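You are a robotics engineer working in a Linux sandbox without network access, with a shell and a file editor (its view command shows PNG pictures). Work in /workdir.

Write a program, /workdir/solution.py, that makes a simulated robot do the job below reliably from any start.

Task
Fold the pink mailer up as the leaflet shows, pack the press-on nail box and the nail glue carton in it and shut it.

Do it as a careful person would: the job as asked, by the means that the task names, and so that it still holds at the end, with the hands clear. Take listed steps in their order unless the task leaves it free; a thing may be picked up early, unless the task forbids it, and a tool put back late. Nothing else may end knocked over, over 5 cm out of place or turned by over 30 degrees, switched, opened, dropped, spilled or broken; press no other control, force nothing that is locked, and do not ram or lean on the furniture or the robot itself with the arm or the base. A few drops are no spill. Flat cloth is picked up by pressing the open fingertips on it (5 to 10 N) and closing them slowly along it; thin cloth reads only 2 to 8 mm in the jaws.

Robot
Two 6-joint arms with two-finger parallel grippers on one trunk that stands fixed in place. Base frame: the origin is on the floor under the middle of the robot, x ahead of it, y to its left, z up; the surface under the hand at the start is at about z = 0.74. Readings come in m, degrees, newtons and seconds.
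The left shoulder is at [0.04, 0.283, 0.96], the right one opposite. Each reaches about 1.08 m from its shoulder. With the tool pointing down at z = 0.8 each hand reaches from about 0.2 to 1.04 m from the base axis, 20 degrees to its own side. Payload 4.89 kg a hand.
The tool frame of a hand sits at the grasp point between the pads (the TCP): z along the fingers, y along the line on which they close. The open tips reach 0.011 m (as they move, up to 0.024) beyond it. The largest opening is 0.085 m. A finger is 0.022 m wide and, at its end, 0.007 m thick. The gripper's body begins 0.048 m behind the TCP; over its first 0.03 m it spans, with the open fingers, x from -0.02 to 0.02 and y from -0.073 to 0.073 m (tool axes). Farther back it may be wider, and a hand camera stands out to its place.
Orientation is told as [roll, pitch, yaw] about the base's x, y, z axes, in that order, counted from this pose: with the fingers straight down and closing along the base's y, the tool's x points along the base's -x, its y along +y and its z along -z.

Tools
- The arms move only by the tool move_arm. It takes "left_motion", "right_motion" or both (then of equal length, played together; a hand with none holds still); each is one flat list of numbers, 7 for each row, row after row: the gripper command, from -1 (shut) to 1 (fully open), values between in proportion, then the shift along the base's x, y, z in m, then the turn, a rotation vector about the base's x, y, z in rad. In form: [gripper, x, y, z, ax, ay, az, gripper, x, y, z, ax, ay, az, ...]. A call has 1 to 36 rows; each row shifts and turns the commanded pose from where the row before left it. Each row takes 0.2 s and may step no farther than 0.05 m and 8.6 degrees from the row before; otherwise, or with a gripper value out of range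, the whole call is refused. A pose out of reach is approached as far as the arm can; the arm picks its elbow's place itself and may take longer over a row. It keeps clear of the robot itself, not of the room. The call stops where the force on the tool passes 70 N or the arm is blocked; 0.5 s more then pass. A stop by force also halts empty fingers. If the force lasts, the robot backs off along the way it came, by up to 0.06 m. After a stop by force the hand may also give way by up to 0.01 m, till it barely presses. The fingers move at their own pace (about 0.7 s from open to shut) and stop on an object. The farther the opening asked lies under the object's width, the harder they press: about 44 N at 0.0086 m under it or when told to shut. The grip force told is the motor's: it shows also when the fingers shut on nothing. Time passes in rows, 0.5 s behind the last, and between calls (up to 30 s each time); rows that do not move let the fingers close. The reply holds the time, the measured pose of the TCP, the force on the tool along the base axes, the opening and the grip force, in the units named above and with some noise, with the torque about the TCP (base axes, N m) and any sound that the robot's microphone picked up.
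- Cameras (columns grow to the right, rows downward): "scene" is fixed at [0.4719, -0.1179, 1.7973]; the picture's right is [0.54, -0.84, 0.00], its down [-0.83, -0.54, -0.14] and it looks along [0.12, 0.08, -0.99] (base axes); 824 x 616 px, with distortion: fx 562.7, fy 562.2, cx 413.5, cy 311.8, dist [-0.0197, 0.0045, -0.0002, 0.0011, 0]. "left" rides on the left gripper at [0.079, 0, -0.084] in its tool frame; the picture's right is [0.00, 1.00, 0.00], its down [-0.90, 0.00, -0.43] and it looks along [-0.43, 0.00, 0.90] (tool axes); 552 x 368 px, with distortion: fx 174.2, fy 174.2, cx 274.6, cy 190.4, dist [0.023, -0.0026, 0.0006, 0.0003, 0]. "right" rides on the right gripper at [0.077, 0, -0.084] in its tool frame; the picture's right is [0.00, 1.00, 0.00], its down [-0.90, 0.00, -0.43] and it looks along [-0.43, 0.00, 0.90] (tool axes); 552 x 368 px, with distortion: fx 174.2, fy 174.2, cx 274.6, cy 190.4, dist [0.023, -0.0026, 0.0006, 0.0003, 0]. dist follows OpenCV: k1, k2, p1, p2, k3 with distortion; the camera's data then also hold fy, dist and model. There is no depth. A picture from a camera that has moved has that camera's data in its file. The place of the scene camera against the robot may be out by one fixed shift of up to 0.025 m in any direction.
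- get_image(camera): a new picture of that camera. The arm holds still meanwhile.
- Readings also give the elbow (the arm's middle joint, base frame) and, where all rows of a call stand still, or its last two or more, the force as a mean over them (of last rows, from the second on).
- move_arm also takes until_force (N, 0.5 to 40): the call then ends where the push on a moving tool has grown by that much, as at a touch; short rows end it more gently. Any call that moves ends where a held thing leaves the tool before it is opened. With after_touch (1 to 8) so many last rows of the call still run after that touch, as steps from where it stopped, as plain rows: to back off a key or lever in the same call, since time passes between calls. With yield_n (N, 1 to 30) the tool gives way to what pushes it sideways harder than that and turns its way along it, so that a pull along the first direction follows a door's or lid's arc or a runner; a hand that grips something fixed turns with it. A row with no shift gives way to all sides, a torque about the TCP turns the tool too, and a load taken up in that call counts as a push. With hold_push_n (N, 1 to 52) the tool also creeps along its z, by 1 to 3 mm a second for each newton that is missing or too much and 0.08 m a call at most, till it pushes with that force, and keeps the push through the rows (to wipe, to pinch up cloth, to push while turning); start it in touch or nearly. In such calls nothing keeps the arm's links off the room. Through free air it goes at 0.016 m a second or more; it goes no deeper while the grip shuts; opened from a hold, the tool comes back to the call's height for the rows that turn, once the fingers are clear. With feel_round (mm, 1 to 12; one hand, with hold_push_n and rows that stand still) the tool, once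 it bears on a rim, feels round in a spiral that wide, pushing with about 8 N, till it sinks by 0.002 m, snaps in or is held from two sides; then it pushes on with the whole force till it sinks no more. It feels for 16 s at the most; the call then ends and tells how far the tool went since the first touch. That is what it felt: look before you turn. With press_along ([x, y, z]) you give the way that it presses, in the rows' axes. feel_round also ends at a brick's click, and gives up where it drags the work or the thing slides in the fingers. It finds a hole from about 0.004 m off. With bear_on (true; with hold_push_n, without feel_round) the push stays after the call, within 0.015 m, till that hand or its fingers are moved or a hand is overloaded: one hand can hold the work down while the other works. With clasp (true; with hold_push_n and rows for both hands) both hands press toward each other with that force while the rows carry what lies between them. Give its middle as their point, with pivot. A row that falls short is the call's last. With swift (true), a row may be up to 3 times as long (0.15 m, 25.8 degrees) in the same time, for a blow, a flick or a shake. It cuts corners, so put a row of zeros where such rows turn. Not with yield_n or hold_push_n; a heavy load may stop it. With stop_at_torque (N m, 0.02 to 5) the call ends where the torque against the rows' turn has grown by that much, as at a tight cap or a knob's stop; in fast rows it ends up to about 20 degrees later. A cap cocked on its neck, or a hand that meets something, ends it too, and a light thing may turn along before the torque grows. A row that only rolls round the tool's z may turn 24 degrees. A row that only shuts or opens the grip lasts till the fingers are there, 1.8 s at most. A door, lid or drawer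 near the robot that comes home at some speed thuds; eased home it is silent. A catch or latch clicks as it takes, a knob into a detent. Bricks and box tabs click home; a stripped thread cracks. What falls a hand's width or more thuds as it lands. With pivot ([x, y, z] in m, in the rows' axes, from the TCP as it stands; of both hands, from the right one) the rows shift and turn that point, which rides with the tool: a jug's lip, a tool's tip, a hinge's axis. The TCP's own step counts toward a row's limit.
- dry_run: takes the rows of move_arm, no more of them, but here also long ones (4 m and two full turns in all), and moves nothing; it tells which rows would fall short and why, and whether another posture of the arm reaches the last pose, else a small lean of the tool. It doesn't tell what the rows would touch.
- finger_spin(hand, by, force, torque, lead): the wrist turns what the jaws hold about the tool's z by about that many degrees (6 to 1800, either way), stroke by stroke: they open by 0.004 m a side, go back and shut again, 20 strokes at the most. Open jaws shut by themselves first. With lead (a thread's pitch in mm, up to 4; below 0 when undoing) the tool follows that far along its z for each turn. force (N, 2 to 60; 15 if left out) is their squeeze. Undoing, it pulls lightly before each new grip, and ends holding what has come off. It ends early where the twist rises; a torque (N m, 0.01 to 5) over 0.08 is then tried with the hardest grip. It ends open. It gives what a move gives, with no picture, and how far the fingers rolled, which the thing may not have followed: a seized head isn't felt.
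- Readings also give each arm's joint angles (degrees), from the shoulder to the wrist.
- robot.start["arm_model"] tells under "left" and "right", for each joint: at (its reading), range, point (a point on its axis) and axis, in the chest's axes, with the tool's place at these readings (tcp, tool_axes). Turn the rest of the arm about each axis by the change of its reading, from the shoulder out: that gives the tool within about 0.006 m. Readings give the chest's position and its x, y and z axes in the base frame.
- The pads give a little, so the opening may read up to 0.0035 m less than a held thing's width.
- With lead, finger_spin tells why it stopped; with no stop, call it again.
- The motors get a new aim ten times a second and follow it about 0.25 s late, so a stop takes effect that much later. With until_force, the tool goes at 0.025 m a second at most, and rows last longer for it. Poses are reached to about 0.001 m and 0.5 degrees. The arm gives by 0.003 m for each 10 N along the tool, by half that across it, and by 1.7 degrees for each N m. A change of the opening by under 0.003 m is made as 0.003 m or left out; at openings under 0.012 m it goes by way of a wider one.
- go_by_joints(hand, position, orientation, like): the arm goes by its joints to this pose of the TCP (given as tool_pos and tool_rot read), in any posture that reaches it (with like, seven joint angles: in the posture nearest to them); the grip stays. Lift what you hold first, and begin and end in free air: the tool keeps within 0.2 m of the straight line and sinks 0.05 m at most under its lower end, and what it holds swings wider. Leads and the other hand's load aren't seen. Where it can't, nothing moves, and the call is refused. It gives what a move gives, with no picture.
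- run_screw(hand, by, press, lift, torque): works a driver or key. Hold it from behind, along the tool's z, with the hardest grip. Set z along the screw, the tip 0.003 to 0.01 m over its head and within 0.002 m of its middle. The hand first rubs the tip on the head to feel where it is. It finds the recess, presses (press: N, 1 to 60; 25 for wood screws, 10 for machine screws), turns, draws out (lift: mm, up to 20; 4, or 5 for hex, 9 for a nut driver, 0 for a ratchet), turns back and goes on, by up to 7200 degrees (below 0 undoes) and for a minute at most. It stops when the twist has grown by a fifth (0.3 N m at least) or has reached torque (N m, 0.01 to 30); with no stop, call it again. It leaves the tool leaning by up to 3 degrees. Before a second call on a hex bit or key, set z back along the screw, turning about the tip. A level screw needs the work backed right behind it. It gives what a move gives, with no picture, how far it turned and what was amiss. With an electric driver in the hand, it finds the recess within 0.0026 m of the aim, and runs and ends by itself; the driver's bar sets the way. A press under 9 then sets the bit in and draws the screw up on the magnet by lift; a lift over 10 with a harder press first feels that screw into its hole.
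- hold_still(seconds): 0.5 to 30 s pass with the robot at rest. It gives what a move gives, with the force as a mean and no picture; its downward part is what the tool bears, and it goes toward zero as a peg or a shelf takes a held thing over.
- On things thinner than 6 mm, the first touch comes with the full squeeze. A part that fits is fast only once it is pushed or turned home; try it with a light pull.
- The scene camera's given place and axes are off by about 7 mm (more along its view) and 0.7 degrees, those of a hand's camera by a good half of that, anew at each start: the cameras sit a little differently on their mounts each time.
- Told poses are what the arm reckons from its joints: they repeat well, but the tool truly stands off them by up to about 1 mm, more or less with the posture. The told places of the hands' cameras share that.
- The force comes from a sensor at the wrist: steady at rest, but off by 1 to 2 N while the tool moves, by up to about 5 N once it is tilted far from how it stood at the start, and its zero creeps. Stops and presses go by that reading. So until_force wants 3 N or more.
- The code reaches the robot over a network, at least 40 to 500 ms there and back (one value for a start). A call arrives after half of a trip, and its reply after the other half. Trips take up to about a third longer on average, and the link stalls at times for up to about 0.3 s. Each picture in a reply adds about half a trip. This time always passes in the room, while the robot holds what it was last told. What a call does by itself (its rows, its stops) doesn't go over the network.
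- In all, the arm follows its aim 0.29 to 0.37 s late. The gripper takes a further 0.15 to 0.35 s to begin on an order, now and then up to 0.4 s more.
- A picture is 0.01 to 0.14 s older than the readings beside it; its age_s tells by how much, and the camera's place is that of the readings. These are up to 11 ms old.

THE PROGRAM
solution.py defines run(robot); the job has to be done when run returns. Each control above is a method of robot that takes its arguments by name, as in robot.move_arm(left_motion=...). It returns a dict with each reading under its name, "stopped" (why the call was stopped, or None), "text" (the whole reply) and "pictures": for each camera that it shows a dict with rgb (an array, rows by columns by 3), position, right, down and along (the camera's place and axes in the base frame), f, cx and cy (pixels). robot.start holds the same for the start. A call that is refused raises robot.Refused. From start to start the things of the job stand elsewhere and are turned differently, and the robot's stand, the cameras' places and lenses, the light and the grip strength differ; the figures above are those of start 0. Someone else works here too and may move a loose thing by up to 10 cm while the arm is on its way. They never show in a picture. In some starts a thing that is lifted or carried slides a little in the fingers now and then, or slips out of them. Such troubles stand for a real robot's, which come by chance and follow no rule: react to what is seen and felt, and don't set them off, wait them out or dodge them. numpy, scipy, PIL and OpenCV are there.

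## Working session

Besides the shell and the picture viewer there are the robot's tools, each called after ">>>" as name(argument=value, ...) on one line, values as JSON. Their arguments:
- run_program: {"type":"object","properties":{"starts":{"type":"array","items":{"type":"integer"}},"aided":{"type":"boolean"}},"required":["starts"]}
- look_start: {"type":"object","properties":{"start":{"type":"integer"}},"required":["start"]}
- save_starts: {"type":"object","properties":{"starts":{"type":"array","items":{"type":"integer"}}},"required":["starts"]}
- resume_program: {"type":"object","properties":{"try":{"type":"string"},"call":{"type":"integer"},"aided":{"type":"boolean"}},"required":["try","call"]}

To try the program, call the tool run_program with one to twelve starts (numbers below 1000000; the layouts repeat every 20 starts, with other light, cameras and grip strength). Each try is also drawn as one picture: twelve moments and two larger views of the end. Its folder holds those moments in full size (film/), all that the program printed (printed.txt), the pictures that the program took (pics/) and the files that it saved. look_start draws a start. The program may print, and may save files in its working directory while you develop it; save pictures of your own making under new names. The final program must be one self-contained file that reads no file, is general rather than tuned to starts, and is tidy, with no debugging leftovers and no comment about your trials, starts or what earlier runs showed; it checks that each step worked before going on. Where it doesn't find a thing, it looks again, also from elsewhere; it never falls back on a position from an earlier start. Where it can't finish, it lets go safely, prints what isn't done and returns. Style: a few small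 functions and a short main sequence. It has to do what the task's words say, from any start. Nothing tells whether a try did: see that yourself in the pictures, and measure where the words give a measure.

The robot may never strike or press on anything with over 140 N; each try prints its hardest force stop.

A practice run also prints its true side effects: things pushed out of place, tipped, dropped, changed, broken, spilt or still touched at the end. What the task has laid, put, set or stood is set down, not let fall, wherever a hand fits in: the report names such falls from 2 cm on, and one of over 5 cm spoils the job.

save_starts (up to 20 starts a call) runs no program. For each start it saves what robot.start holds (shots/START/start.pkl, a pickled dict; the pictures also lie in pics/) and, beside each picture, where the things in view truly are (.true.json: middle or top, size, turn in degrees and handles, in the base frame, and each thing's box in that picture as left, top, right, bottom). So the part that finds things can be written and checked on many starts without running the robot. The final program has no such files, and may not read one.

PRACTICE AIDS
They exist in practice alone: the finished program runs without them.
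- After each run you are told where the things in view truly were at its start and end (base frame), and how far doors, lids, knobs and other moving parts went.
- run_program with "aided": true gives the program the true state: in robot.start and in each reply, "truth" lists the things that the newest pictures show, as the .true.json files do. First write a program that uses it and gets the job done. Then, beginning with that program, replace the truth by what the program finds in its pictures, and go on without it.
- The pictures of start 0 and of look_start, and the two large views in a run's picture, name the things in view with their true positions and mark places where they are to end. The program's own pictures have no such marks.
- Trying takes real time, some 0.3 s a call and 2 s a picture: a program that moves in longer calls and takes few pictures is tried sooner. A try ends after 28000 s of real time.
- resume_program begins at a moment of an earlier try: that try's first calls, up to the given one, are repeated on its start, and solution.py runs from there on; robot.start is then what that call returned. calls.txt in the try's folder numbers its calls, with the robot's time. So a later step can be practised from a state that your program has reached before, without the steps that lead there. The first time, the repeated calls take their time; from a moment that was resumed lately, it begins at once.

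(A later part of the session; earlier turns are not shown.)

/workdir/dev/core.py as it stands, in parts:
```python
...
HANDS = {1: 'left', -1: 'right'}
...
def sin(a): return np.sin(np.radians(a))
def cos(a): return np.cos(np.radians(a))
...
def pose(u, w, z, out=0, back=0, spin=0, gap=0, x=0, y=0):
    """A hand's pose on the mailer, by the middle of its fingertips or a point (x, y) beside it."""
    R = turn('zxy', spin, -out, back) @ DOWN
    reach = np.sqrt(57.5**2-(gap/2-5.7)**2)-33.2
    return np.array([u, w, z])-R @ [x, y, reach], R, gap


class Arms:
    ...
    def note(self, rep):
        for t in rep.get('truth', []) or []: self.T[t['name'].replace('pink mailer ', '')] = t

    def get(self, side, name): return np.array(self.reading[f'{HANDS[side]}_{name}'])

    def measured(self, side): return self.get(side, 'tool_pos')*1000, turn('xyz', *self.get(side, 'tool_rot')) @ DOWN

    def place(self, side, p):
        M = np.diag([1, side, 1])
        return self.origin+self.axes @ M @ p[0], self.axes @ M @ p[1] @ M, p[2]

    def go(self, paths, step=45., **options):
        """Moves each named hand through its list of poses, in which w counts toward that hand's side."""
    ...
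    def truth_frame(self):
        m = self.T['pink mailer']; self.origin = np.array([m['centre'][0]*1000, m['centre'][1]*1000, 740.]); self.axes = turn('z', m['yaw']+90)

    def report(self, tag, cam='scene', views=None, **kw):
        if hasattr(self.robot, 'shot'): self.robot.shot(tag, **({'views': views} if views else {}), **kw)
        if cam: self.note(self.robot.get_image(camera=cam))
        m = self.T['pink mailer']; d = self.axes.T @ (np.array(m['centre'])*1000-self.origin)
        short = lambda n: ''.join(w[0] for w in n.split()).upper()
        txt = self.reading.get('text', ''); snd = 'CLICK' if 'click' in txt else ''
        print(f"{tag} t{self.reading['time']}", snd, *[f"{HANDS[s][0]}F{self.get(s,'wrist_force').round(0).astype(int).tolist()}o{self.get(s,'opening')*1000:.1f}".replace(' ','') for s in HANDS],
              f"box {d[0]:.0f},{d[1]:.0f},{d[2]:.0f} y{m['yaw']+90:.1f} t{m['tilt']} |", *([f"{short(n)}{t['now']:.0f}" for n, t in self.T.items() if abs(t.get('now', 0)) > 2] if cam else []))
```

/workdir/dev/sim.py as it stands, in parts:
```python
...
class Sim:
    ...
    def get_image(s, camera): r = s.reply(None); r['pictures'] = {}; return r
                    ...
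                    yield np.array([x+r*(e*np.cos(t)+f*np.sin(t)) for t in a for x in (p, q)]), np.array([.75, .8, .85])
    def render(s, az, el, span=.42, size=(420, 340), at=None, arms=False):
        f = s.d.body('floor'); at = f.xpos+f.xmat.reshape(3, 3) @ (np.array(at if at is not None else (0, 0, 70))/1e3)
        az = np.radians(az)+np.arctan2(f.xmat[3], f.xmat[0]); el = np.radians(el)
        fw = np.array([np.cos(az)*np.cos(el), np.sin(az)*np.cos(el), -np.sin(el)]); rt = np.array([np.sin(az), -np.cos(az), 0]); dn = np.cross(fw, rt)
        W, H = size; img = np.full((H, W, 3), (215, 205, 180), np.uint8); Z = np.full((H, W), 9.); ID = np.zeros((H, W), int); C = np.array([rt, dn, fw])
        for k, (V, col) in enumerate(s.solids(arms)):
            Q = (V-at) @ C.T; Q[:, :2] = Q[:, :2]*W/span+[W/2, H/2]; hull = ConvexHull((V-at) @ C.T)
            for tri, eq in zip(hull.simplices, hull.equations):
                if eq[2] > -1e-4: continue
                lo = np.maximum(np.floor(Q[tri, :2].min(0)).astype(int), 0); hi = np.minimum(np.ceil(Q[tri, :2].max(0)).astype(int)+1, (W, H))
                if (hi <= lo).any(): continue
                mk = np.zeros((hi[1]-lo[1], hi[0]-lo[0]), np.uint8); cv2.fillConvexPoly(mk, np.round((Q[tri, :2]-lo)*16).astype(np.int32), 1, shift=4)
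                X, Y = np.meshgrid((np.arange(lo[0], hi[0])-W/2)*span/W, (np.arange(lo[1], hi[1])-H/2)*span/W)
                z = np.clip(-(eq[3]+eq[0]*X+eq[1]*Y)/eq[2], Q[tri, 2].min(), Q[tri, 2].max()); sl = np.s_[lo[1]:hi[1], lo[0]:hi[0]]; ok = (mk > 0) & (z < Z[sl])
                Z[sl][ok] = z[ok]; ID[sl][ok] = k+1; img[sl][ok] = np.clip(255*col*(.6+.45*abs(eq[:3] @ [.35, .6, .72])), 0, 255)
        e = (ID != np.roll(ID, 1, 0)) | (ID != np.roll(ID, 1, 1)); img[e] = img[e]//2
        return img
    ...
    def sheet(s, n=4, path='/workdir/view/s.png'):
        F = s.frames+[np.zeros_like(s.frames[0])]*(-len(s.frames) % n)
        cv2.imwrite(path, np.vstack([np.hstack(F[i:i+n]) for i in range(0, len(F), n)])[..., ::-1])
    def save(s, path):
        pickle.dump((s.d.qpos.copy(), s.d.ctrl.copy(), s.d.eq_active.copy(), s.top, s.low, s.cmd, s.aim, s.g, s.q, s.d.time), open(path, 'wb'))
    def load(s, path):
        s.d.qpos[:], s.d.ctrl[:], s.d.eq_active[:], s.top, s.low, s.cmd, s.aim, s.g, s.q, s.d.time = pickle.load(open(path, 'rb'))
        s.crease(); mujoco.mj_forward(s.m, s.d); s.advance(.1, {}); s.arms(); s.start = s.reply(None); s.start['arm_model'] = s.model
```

View /workdir/view/s.png

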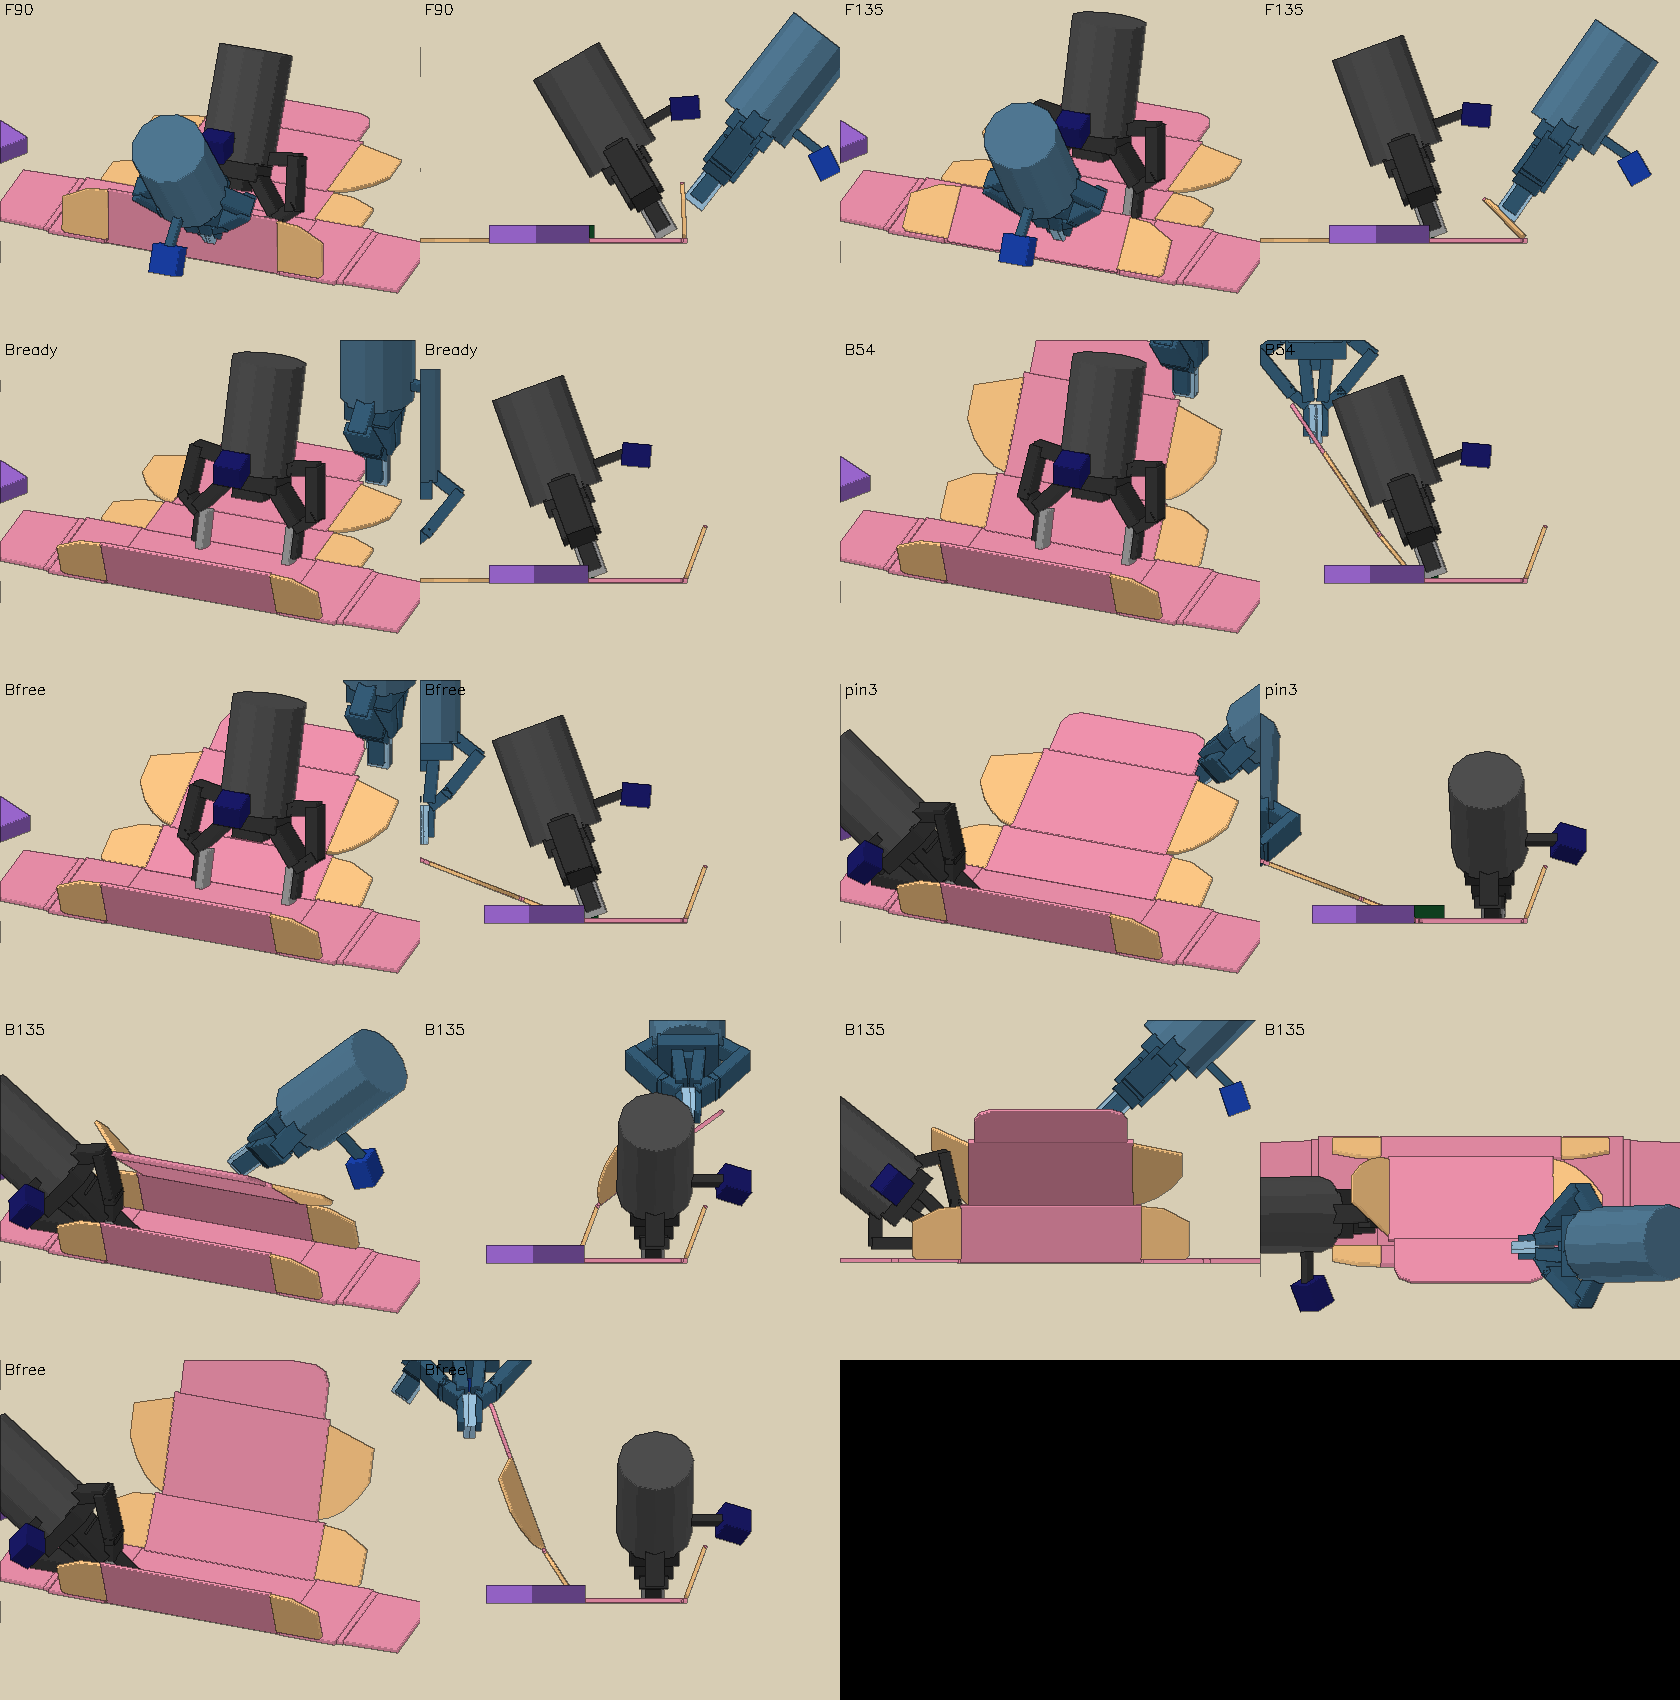

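```bash
cd /workdir/dev; cat > steps.py <<'E'


def pin(u, w, depth, back=0, out=0, spin=0, gap=85):
    """Way down onto the card, and the press; depth is how far the aim lies under the card's face."""
    z = 3+11*abs(sin(back or out))
    at = lambda h: pose(u, w, z+h, out, back, spin, gap)
    return [at(45), at(5)], [at(-depth*k/4) for k in range(5)]


def raise_back(a, top=134):
    def edge(angle, w, r=176):
        return pose(54+r*cos(angle), w, r*sin(angle)-1, spin=-90, x=-11)
    def hook(angle, r=185, w=50):
        return pose(54+r*cos(angle)+9*sin(angle), w, r*sin(angle)-9*cos(angle), out=45, spin=-90)
    down, press = pin(-34, 0, 16, back=-40)
    a.go({1: down, -1: [pose(230, 96, 50, spin=-90), pose(230, 96, 4, spin=-90)]})
    a.go({1: press, -1: [edge(0, 83)]})
    a.go({-1: [edge(0, 76), edge(0, 70)]+[edge(t, 70) for t in (1, 3, 6, 10, 15, 22, 30, 38, 46, 54, 60, 60)]})
    a.report('B60', None)
    a.go({-1: [edge(45, 70), edge(30, 70), edge(30, 92), hook(14, w=100), hook(14)]})
    a.report('Bfree')
    a.go({-1: [hook(t) for t in range(22, 104, 9)]+[hook(112, 175), hook(120, 160), hook(128, 145), hook(top, 135), hook(top, 135)]})
    a.report('B135', None, views=((20, 30), (-90, 0)))
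    a.go({-1: [hook(120, 160)]+[hook(t) for t in range(108, 55, -12)]+[hook(60, 200, 150)]})
    a.go({1: [down[1], pose(-60, 10, 80, back=-20, gap=85)]})
    a.report('Bfree')


def raise_front(a, top=135):
    w = 25
    def at(angle, over, r=58.5, lean=0):
        return pose(-54-r*cos(angle)-1.5*sin(angle)+over, w, r*sin(angle)-1, back=-lean, x=-11)
    down, press = pin(-36, -w, 17, back=27)
    a.go({-1: [pose(0, 220, 150, spin=-45), pose(-130, 120, 70)], 1: [pose(-60, -w, 50, gap=85), pose(-45, -w, 30, back=27, gap=85), down[1]]})
    a.go({-1: [pose(-130, w, 30), pose(-130, w, 4)]})
    a.go({1: press, -1: [pose(-130, w, -1)]})
    a.go({-1: [at(0, 0), at(0, 5), at(0, 10)]+[at(t, 10) for t in (5, 10, 15, 20, 25)]+[at(32, 9), at(40, 8, 58, 6), at(48, 7, 56, 12),
               at(55, 6, 52, 20), at(65, 5, 48, 28), at(75, 5, 46, 34), at(90, 5, 45, 38)]})
    a.report('F90', None, arms=True, span=.6)
    down2, press = pin(30, 35, 10, back=5)
    a.go({-1: [at(60, 0, 45, 38), at(30, 0, 45, 38)]}, step=20)
    a.go({1: [down[1], pose(-10, 10, 30, back=15, gap=85), down2[1]]+press})
    a.go({-1: [at(t, 3, 45, 35) for t in (45, 60, 75, 90, 105, 120, top-5, top, top)]})
    a.report('F135', None, arms=True, span=.6)
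    a.go({-1: [at(110, 0, 47, 35), at(80, 0, 50, 35), at(50, 0, 55, 35), pose(-120, 100, 70, back=-20)]}, step=30)
    a.report('Ffree')
E
cat > t2.py <<'E'
import sys,time
from sim import Sim
exec(open('core.py').read()); exec(open('steps.py').read())
r=Sim(9); a=Arms(r); a.truth_frame(); t=time.time()
raise_back(a); raise_front(a)
r.save('/tmp/s1.pk'); print(time.time()-t); r.sheet()
E
sed -i 's/size=(420, 340)/size=(330, 270)/' sim.py; python3 t2.py
```

```text
B60 t7.3  lF[0,2,42]o85.0 rF[0,-7,-3]o0.0 box 0,0,2 y0.0 t0 |
   [sim 9.9] contact right_knka / tuck flap 8.6 N
Bfree t10.2  lF[0,4,43]o85.0 rF[1,-2,1]o0.0 box -0,3,2 y1.8 t0 | BW24
   [sim 10.6] contact right_fola / tuck flap 6.2 N
   [sim 13.0] contact left_body / tuck flap 0.9 N
B135 t13.5  lF[1,4,42]o85.0 rF[1,0,4]o0.0 box -0,3,2 y1.8 t0 |
Bfree t16.7  lF[0,0,0]o84.2 rF[0,0,0]o0.0 box -1,2,2 y1.9 t0 | BW64 L5
F90 t25.7  lF[4,1,46]o85.0 rF[-5,1,3]o0.0 box -1,2,2 y1.9 t0 |
F135 t31.2  lF[1,0,27]o84.7 rF[-10,2,6]o0.0 box -1,2,2 y1.9 t0 |
Ffree t32.7  lF[1,0,27]o84.9 rF[0,0,0]o0.0 box 1,1,2 y2.1 t0 | FW69 BW64 L5
7.469921350479126
```

View /workdir/view/s.png

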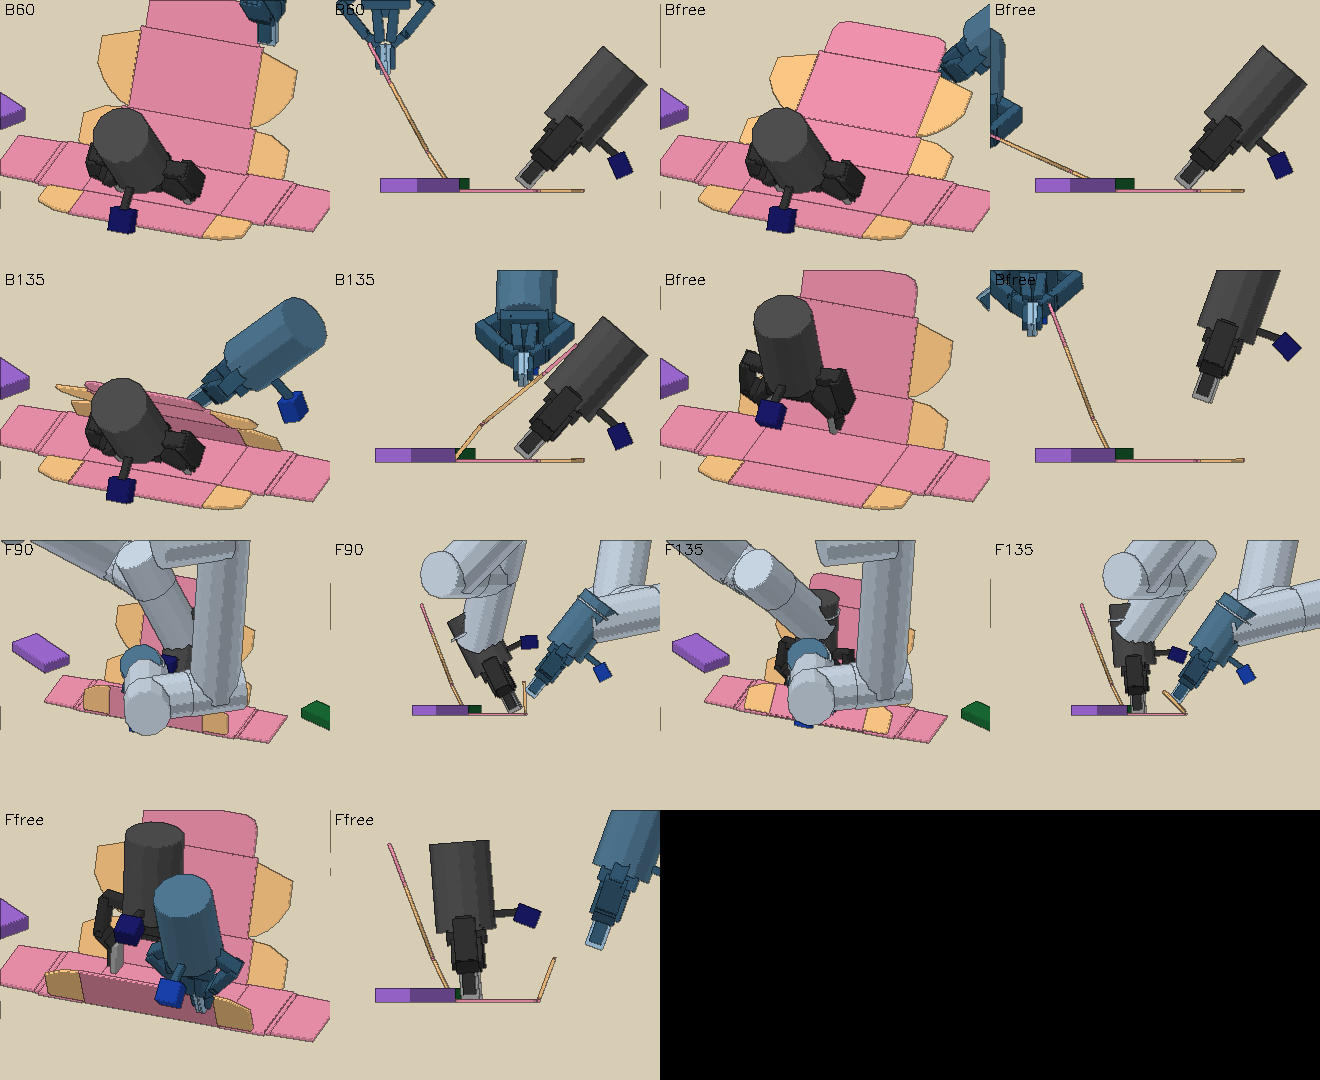

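```bash
cd /workdir/dev; cat >> steps.py <<'E'


def fold_ear(a, side, end, wall=70, last=176):
    def at(angle, s=33, r=15, clear=0):
        n = s*sin(angle)-(clear+11*abs(cos(angle))+5*abs(sin(angle)))*cos(angle)
        w = s*cos(angle)+(clear+11*abs(cos(angle))+5*abs(sin(angle)))*sin(angle)
        return pose(end*(54+r*cos(wall)-n*sin(wall)), 90+w, max(1.5+r*sin(wall)+n*cos(wall), 13), out=45)
    u = end*97
    a.go({side: [pose(u, 175, 60, out=45), pose(u, 125, 16, out=45)]+[at(t) for t in range(0, 170, 20)]+[at(last), at(last+8), at(last+8)]}, step=30)
    a.report('ear', None)
    a.go({side: [at(150), at(120), at(90, clear=8), pose(0, 150, 70, out=45)]}, step=30)


def raise_side(a, side):
    def edge(angle, u, r=108):
        return pose(u, 93+r*cos(angle), r*sin(angle)-1, x=-11)
    a.go({side: [pose(-70, 201, 50), pose(-70, 201, 4), edge(0, -57), edge(0, -49), edge(0, -43)]+[edge(t, -43) for t in (2, 5, 10, 17, 25, 35, 45, 55, 65, 75, 85, 90, 90)]})
    a.report('O90', None)
    a.go({side: [edge(70, -43), edge(48, -43), edge(48, -65), pose(-65, 215, 90, gap=50)]})


def roll_side(a, side):
    def inner(w, z, out, gap=50):
        return pose(0, w, z, out=out, gap=gap, y=-gap/2)
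    a.go({side: [inner(215, 65, 35), inner(180, 62, 35), inner(155, 85, 35), inner(130, 98, 35), inner(100, 102, 35), inner(100, 102, 35)]}, step=20)
    a.report('up', None, views=((0, 0),))
    a.go({side: [inner(85, 98, 33), inner(70, 88, 30), inner(60, 75, 27), inner(56, 62, 22), inner(56, 62, 22)]}, step=20)
    a.report('over', None, views=((0, 0),))
    a.go({side: [inner(56, 50, 15), inner(57, 38, 8), inner(60, 25, 0, 42), inner(62, 18, 0, 38), inner(62, 18, 0, 38)]}, step=20)
    a.report('down', None, views=((0, 0),))
    a.go({side: [pose(0, 90-(g-10)*.3, 16, gap=g) for g in (32, 26, 20, 14)]+[pose(0, 90, 16, gap=7)]*4})
    a.report('shut', None, views=((0, 0),))
    a.go({side: [pose(0, 90, 17, gap=30), pose(0, 90, 17, gap=30), pose(0, 90, 90, gap=30)]})
E
cat > t3.py <<'E'
import sys,time
from sim import Sim
exec(open('core.py').read()); exec(open('steps.py').read())
r=Sim(9); r.load('/tmp/s1.pk'); a=Arms(r); a.truth_frame(); t=time.time()
a.aim={s:(*a.measured(s),a.get(s,'opening')*1000) for s in HANDS}
down,press=pin(0,62,15,back=-10)
a.go({1:down+press,-1:[pose(-100,175,80,out=45)]})
for e in (-1,1): fold_ear(a,-1,e); a.report('free')
raise_side(a,-1); a.report('free')
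roll_side(a,-1); a.report('free')
r.save('/tmp/s2.pk'); print(time.time()-t); r.sheet()
E
python3 t3.py
```

```text
ear t39.0  lF[1,0,66]o85.0 rF[2,-1,1]o0.0 box 0,0,2 y2.1 t0 |
free t40.5  lF[1,0,66]o85.0 rF[0,0,0]o0.0 box -4,3,2 y2.2 t0 | FW69 BW64 L5 RFE92
ear t44.6  lF[0,0,66]o85.0 rF[-3,-1,1]o0.0 box -4,3,2 y2.2 t0 |
free t46.1  lF[0,0,66]o85.0 rF[0,0,0]o0.0 box -4,3,2 y2.2 t0 | FW69 BW64 L5 RFE92 RBE94
O90 t51.2  lF[3,1,67]o85.0 rF[-5,-2,0]o0.0 box -4,3,2 y2.2 t0 |
free t52.5  lF[3,1,67]o85.0 rF[0,0,0]o48.5 box -1,4,2 y3.1 t0 | FW69 BW64 L5 RFE92 RBE94 ROW45
up t55.6  lF[2,1,67]o85.0 rF[0,-1,0]o48.5 box -1,4,2 y3.1 t0 |
over t56.9  lF[2,1,67]o85.0 rF[-1,-1,5]o48.8 box -1,4,2 y3.1 t0 |
down t58.2  lF[2,1,67]o85.0 rF[0,2,2]o36.6 box -1,4,2 y3.1 t0 |
shut t60.1  lF[2,1,66]o85.0 rF[-1,6,2]o9.4 box -1,4,2 y3.1 t0 |
free t61.2  lF[2,0,66]o85.0 rF[0,0,0]o28.2 box -2,4,2 y3.0 t0 | FW69 BW64 L5 RFE92 RBE94 ROW49 RWT36 RIW58
6.162790775299072
```

View /workdir/view/s.png

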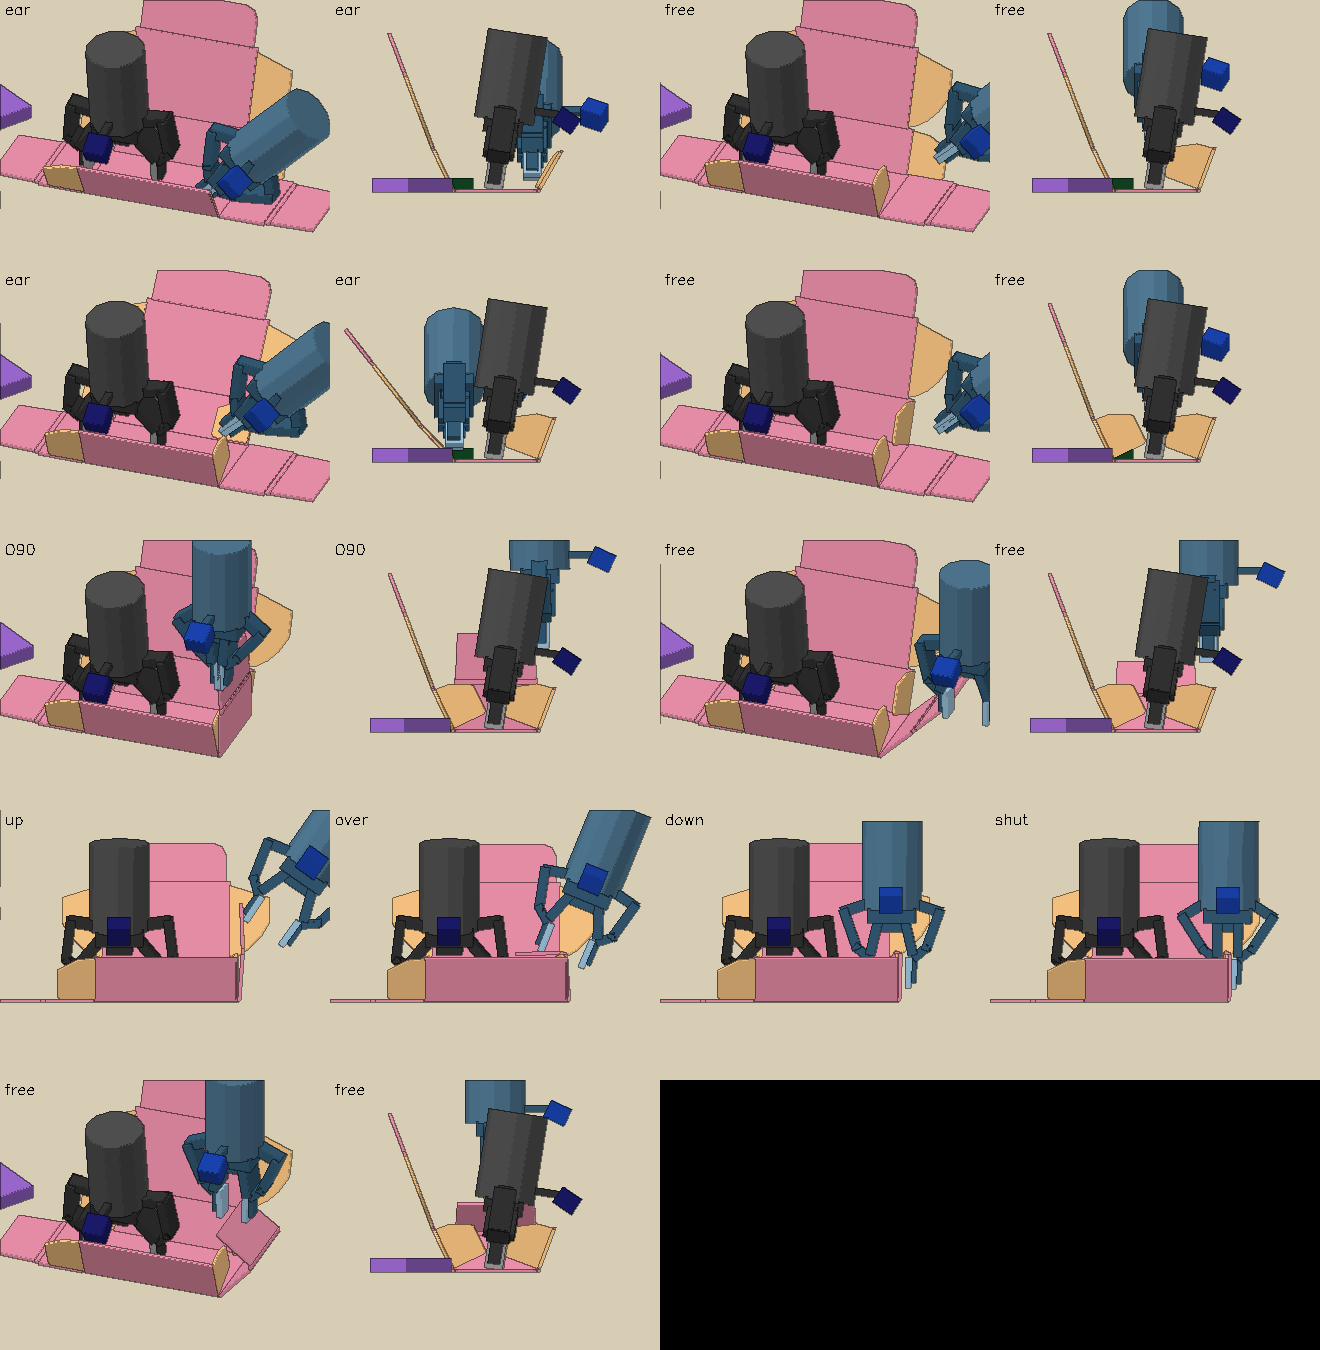

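```bash
cd /workdir/dev; python3 - <<'E'
s=open('core.py').read()
s=s.replace("""    def place(self""","""    def settle(self, side):
        self.aim[side] = (*self.measured(side), self.aim[side][2])

    def place(self""")
s=s.replace("""        if cam: self.note(self.robot.get_image(camera=cam))
""","""        if cam:
            for t in self.T.values(): t['old'] = 1
            for c in (('scene', 'left', 'right') if cam == 'all' else (cam,)): self.note(self.robot.get_image(camera=c))
""").replace("cam='scene'","cam='all'").replace("""{t['now']:.0f}" for""","""{t['now']:.0f}{'?'*t.get('old', 0)}" for""")
open('core.py','w').write(s)
s=open('steps.py').read()
s=s.replace("    a.go({1: press, -1: [edge(0, 83)]})","    a.settle(1); a.settle(-1)\n    a.go({1: press, -1: [edge(0, 83)]})")
s=s.replace("    a.go({1: press, -1: [pose(-130, w, -1)]})","    a.settle(1); a.settle(-1)\n    a.go({1: press, -1: [pose(-130, w, -1)]})")
s=s.replace("pose(-70, 201, 4), edge(0, -57)","pose(-70, 201, 4)]}); a.settle(side)\n    a.go({side: [edge(0, -57)")
s=s.replace("hook(14, w=100), hook(14)","hook(20, 195, 100), hook(20, 195, 56)").replace("range(22, 104, 9)","range(31, 104, 9)")
s=s.replace("a.report('B135', None,","a.report('B135', 'right',").replace("a.report('F135', None,","a.report('F135', 'left',").replace("a.report('ear', None)","a.report('ear', HANDS[side])").replace("a.report('O90', None)","a.report('O90', HANDS[side])")
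for t in ('up','over','down','shut'): s=s.replace(f"a.report('{t}', None",f"a.report('{t}', HANDS[side]")
open('steps.py','w').write(s)
E
cat > m1.py <<'E'


def run(robot):
    a = Arms(robot); a.truth_frame()
    raise_back(a); a.truth_frame()
    if a.T['back wall']['now'] < 40: return
    raise_front(a); a.truth_frame()
    if a.T['front wall']['now'] < 40: return
    down, press = pin(0, 62, 15, back=-10)
    a.go({1: down+press, -1: [pose(-100, 175, 80, out=45)]})
    for e in (-1, 1): fold_ear(a, -1, e); a.report('free', 'right')
    a.truth_frame(); raise_side(a, -1); a.report('free'); a.truth_frame()
    if a.T['right outer wall']['now'] < 20: return
    roll_side(a, -1); print(a.reading['text'][-300:]); a.report('free')
E
cat > loc.py <<'E'
import sys,time
from sim import Sim
exec(open('../solution.py').read())
r=Sim(int(sys.argv[1])); t=time.time(); run(r); print(time.time()-t); r.sheet(6)
E
cat core.py steps.py m1.py > ../solution.py; python3 loc.py 3 | cut -c1-150
```

```text
B60 t7.3  lF[1,2,42]o85.0 rF[0,-7,-3]o0.0 box 0,0,2 y-1.0 t0 |
   [sim 9.7] contact right_fola / tuck flap 7.2 N
Bfree t10.0  lF[0,3,42]o85.0 rF[0,0,0]o0.0 box -0,2,2 y0.2 t0 | BW26
B135 t13.1  lF[-3,7,42]o85.0 rF[-1,-21,5]o0.0 box -1,3,2 y-0.4 t0 | FW5 BW130 L9 TF-93
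Bfree t16.3  lF[0,0,0]o84.2 rF[0,0,0]o0.0 box -1,2,2 y0.3 t0 | FW6 BW65 TF-48
F90 t25.3  lF[3,1,46]o85.0 rF[-5,0,3]o0.0 box 0,0,2 y0.3 t0 |
F135 t30.8  lF[1,0,27]o84.7 rF[-11,-1,6]o0.0 box 1,-0,2 y0.4 t0 | FW134 BW65 TF-48 LFE-3 RFE-3
Ffree t32.3  lF[0,0,27]o84.9 rF[0,0,0]o0.0 box 1,-0,2 y0.4 t0 | FW70 BW65 TF-48
ear t38.5  lF[1,0,40]o85.0 rF[2,-1,1]o0.0 box -2,2,2 y0.3 t0 | FW60 BW65 TF-48 RFE177
free t40.0  lF[0,0,40]o85.0 rF[0,0,0]o0.0 box -2,2,2 y0.3 t0 | FW70 BW65 TF-48 RFE94
ear t44.1  lF[0,0,40]o85.0 rF[-3,-1,1]o0.0 box -2,2,2 y0.3 t0 | FW70 BW50 TF-48 RFE94 RBE178
free t45.6  lF[0,0,40]o85.0 rF[0,0,0]o0.0 box -2,2,2 y0.3 t0 | FW70 BW65 TF-48 RFE94 RBE94
O90 t51.0  lF[3,0,40]o85.0 rF[-7,-2,-4]o0.0 box 2,0,2 y1.1 t0 | FW70 BW65 TF-48 RFE94 RBE94 ROW91 RWT3 RIW3
free t52.3  lF[2,0,40]o85.0 rF[0,0,0]o48.5 box 2,0,2 y1.1 t0 | FW70 BW65 TF-48 RFE94 RBE94 ROW45
up t55.4  lF[2,0,40]o85.0 rF[0,-1,0]o48.5 box -0,0,2 y1.0 t0 | FW70 BW65 TF-48 RFE94 RBE94 ROW87 RWT3 RIW3
over t56.7  lF[2,0,40]o85.0 rF[0,-1,4]o48.8 box -0,0,2 y1.0 t0 | FW68 BW64 TF-48 RFE106 RBE104 ROW95 RWT66 RIW21
down t58.0  lF[2,0,40]o85.0 rF[0,2,2]o36.6 box -0,0,2 y1.0 t0 | FW68 BW65 TF-48 RFE89 RBE89 ROW88 RWT69 RIW84
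shut t59.9  lF[2,0,40]o85.0 rF[0,-1,0]o9.6 box -0,-0,2 y1.0 t0 | FW68 BW64 TF-48 RFE89 RBE89 ROW89 RWT67 RIW114

free t61.0  lF[1,0,40]o85.0 rF[0,0,0]o28.2 box -0,-0,2 y1.0 t0 | FW70 BW65 TF-48 RFE94 RBE94 ROW48 RWT36 RIW59
13.836718797683716
```

```bash
cd /workdir/dev; sed -i 's/hook(20, 195, 100), hook(20, 195, 56)/hook(17, 178, 100), hook(17, 178, 54)/; s/def hook(angle, r=185, w=50)/def hook(angle, r=178, w=50)/; s/hook(112, 175)/hook(112, 172)/; s/range(31, 104, 9)/range(23, 105, 9)/' steps.py; cat core.py steps.py m1.py > ../solution.py; python3 loc.py 3 | cut -c1-150 | head -8;  python3 loc.py 9 | cut -c1-150 | head -8
```

```text
B60 t7.3  lF[1,2,42]o85.0 rF[0,-7,-3]o0.0 box 0,0,2 y-1.0 t0 |
   [sim 9.9] contact right_fola / tuck flap 8.8 N
Bfree t10.2  lF[0,3,42]o85.0 rF[0,0,0]o0.0 box 0,2,2 y0.3 t0 | BW24
   [sim 12.4] contact right_knka / tuck flap 1.4 N
B135 t13.5  lF[-6,7,42]o85.0 rF[-4,-21,15]o0.0 box -2,2,2 y-1.1 t0 | FW5 BW133 TF-81 LBE-3 RBE-3
Bfree t16.7  lF[0,0,0]o84.2 rF[0,0,0]o0.0 box -1,2,2 y0.2 t0 | FW5 BW67 TF-41
F90 t25.7  lF[3,1,46]o85.0 rF[-5,0,3]o0.0 box 0,0,2 y0.2 t0 |
F135 t31.2  lF[0,0,27]o84.7 rF[-10,-1,6]o0.0 box 1,-0,2 y0.4 t0 | FW134 BW67 TF-41 LFE-3 RFE-3
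B60 t7.3  lF[0,2,42]o85.0 rF[0,-7,-3]o0.0 box 0,0,2 y0.0 t0 |
   [sim 9.9] contact right_fola / tuck flap 7.2 N
Bfree t10.2  lF[0,3,42]o85.0 rF[0,0,0]o0.0 box 0,2,2 y1.3 t0 | BW24
   [sim 12.4] contact right_knka / tuck flap 1.5 N
B135 t13.5  lF[-5,7,42]o85.0 rF[-3,-21,14]o0.0 box -2,2,2 y0.1 t0 | FW5 BW133 TF-81 LBE-3 RBE-3
Bfree t16.7  lF[0,0,0]o84.2 rF[0,0,0]o0.0 box -1,2,2 y1.3 t0 | FW5 BW67 TF-41
   [sim 24.2] contact left_cam / right_body 4.3 N
F90 t25.7  lF[3,1,46]o85.0 rF[-5,0,3]o0.0 box 0,0,2 y1.3 t0 |
```

```bash
cd /workdir/dev; python3 - <<'E'
s=open('steps.py').read()
s=s.replace("def hook(angle, r=178, w=50):","def hook(angle, r=178, w=50, out=45, back=0):").replace("9*cos(angle), out=45, spin=-90)","9*cos(angle), out, back, -90)")
s=s.replace("[hook(112, 172), hook(120, 160), hook(128, 145), hook(top, 135), hook(top, 135)]","[hook(115, 182, 40, 10, 12)]+[hook(t, r, 40, 10, 12) for t, r in ((122, 165), (128, 145), (top, 125), (top, 125))]")
s=s.replace("[hook(120, 160)]+[hook(t) for t in range(108, 55, -12)]+[hook(60, 200, 150)]","[hook(t, r, 40, 10, 12) for t, r in ((120, 165), (105, 195), (85, 205), (60, 205))]+[hook(60, 215, 150, 10)]")
s=s.replace("pin(-36, -w, 17, back=27)","pin(-36, -w, 17, back=30)").replace("back=27","back=30")
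open('steps.py','w').write(s)
E
cat core.py steps.py m1.py > ../solution.py; python3 loc.py 3 | cut -c1-150 | head -8;  python3 loc.py 9 | cut -c1-150 | head -9
```

```text
B60 t7.3  lF[1,2,42]o85.0 rF[0,-7,-3]o0.0 box 0,0,2 y-1.0 t0 |
   [sim 9.9] contact right_fola / tuck flap 8.8 N
Bfree t10.2  lF[0,3,42]o85.0 rF[0,0,0]o0.0 box 0,2,2 y0.3 t0 | BW24
   [sim 12.4] contact right_knka / tuck flap 28.3 N
B135 t14.3  lF[-1,19,42]o85.0 rF[2,-2,1]o0.0 box -4,28,2 y-0.6 t0 | FW5 BW129 L5 TF-42 RLW3
   [sim 14.5] contact right_cpla / tuck flap 1.3 N
Bfree t17.9  lF[0,0,0]o84.2 rF[0,0,0]o0.0 box -4,24,2 y-0.4 t0 | FW5 BW68 L-3 TF-42 RLW3
F90 t26.5  lF[3,1,46]o85.0 rF[-5,0,3]o0.0 box 0,0,2 y-0.4 t0 |
B60 t7.3  lF[0,2,42]o85.0 rF[0,-7,-3]o0.0 box 0,0,2 y0.0 t0 |
   [sim 9.9] contact right_fola / tuck flap 7.2 N
Bfree t10.2  lF[0,3,42]o85.0 rF[0,0,0]o0.0 box 0,2,2 y1.3 t0 | BW24
   [sim 12.4] contact right_knka / tuck flap 28.2 N
B135 t14.3  lF[-2,19,42]o85.0 rF[2,-2,1]o0.0 box -3,26,2 y0.7 t0 | FW5 BW129 L5 TF-41 RLW3
   [sim 14.5] contact right_cpla / tuck flap 0.9 N
Bfree t17.9  lF[0,0,0]o84.2 rF[0,0,0]o0.0 box -4,22,2 y0.9 t0 | FW5 BW68 L-3 TF-41 RLW3
F90 t26.5  lF[3,1,46]o85.0 rF[-5,0,3]o0.0 box 0,0,1 y0.9 t0 |
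F135 t32.0  lF[1,0,27]o84.7 rF[-10,-1,6]o0.0 box 1,-0,1 y1.1 t0 | FW134 BW68 L-3 TF-41 LFE-3 RFE-3 RLW3
```

```bash
cd /workdir/dev; python3 - <<'E'
s=open('steps.py').read()
a=s.index("    def hook("); b=s.index("    down, press = pin(-34")
s=s[:a]+"""    def behind(angle, r=216, under=14):
        return pose(54+r*cos(angle)+1.5*sin(angle), 40, r*sin(angle)-under, x=11)
"""+s[b:]
a=s.index("    a.go({-1: [edge(45, 70)"); b=s.index("    a.go({1: [down[1], pose(-60, 10")
s=s[:a]+"""    a.go({-1: [edge(48, 70), edge(32, 70), edge(32, 92), pose(240, 110, 135, spin=-45), behind(18, 224, -45), behind(18, 220, 5)]})
    a.report('Bfree')
    a.go({-1: [behind(t) for t in range(25, 100, 10)]+[behind(t, r, 0) for t, r in ((105, 195), (114, 175), (122, 150), (128, 130), (top, 110), (top, 110))]})
    a.report('B135', 'right', views=((20, 30), (-90, 0)))
    a.go({-1: [behind(t, r, 0) for t, r in ((120, 150), (105, 190), (85, 205), (65, 208), (55, 215))]+[pose(170, 150, 240)]})
"""+s[b:]
s=s.replace("pose(0, 220, 150, spin=-45)","pose(0, 200, 170)")
open('steps.py','w').write(s)
E
sed -i 's/def behind(angle, r=216, under=14):/def behind(angle, r=216, under=14):/' steps.py
cat core.py steps.py m1.py > ../solution.py; python3 loc.py 3 | cut -c1-150 | head -8;  python3 loc.py 9 | cut -c1-150 | head -9
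```

```text
B60 t7.3  lF[1,2,42]o85.0 rF[0,-7,-3]o0.0 box 0,0,2 y-1.0 t0 |
Bfree t11.2  lF[0,2,42]o85.0 rF[0,0,0]o0.0 box 0,1,2 y-0.3 t0 | BW24
   [sim 13.8] contact left_body / tuck flap 0.3 N
B135 t14.3  lF[0,2,42]o85.0 rF[3,0,2]o0.0 box -0,1,2 y-0.3 t0 | BW131 L7 LBE-2 RBE-2
Bfree t18.1  lF[0,0,0]o84.2 rF[0,0,0]o0.0 box -1,1,2 y-0.3 t0 | BW66
F90 t26.3  lF[4,1,46]o85.0 rF[-5,0,4]o0.0 box 0,0,2 y-0.3 t0 |
F135 t31.8  lF[0,0,27]o84.7 rF[-10,0,6]o0.0 box 2,-0,2 y-0.3 t0 | FW134 BW66 LFE-3 RFE-3
Ffree t33.3  lF[0,1,27]o84.9 rF[0,0,0]o0.0 box 2,-0,2 y-0.3 t0 | FW69 BW66
B60 t7.3  lF[0,2,42]o85.0 rF[0,-7,-3]o0.0 box 0,0,2 y0.0 t0 |
Bfree t11.2  lF[0,2,42]o85.0 rF[0,0,0]o0.0 box 0,1,2 y0.7 t0 | BW24
B135 t14.3  lF[0,2,42]o85.0 rF[3,0,2]o0.0 box -0,1,2 y0.7 t0 | BW131 L7 LBE-2 RBE-2
Bfree t18.1  lF[0,0,0]o84.2 rF[0,0,0]o0.0 box -1,1,2 y0.7 t0 | BW66
F90 t26.3  lF[4,1,46]o85.0 rF[-5,0,4]o0.0 box 0,0,2 y0.7 t0 |
F135 t31.8  lF[0,0,27]o84.7 rF[-10,0,6]o0.0 box 2,-0,2 y0.7 t0 | FW134 BW66 LFE-3 RFE-3
Ffree t33.3  lF[0,1,27]o84.9 rF[0,0,0]o0.0 box 2,-0,2 y0.7 t0 | FW69 BW66
ear t39.5  lF[1,0,40]o85.0 rF[2,-1,1]o0.0 box -2,2,2 y0.7 t0 | FW60 BW66 RFE177
free t41.0  lF[0,0,40]o85.0 rF[0,0,0]o0.0 box -2,2,2 y0.7 t0 | FW70 BW66 RFE94
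```

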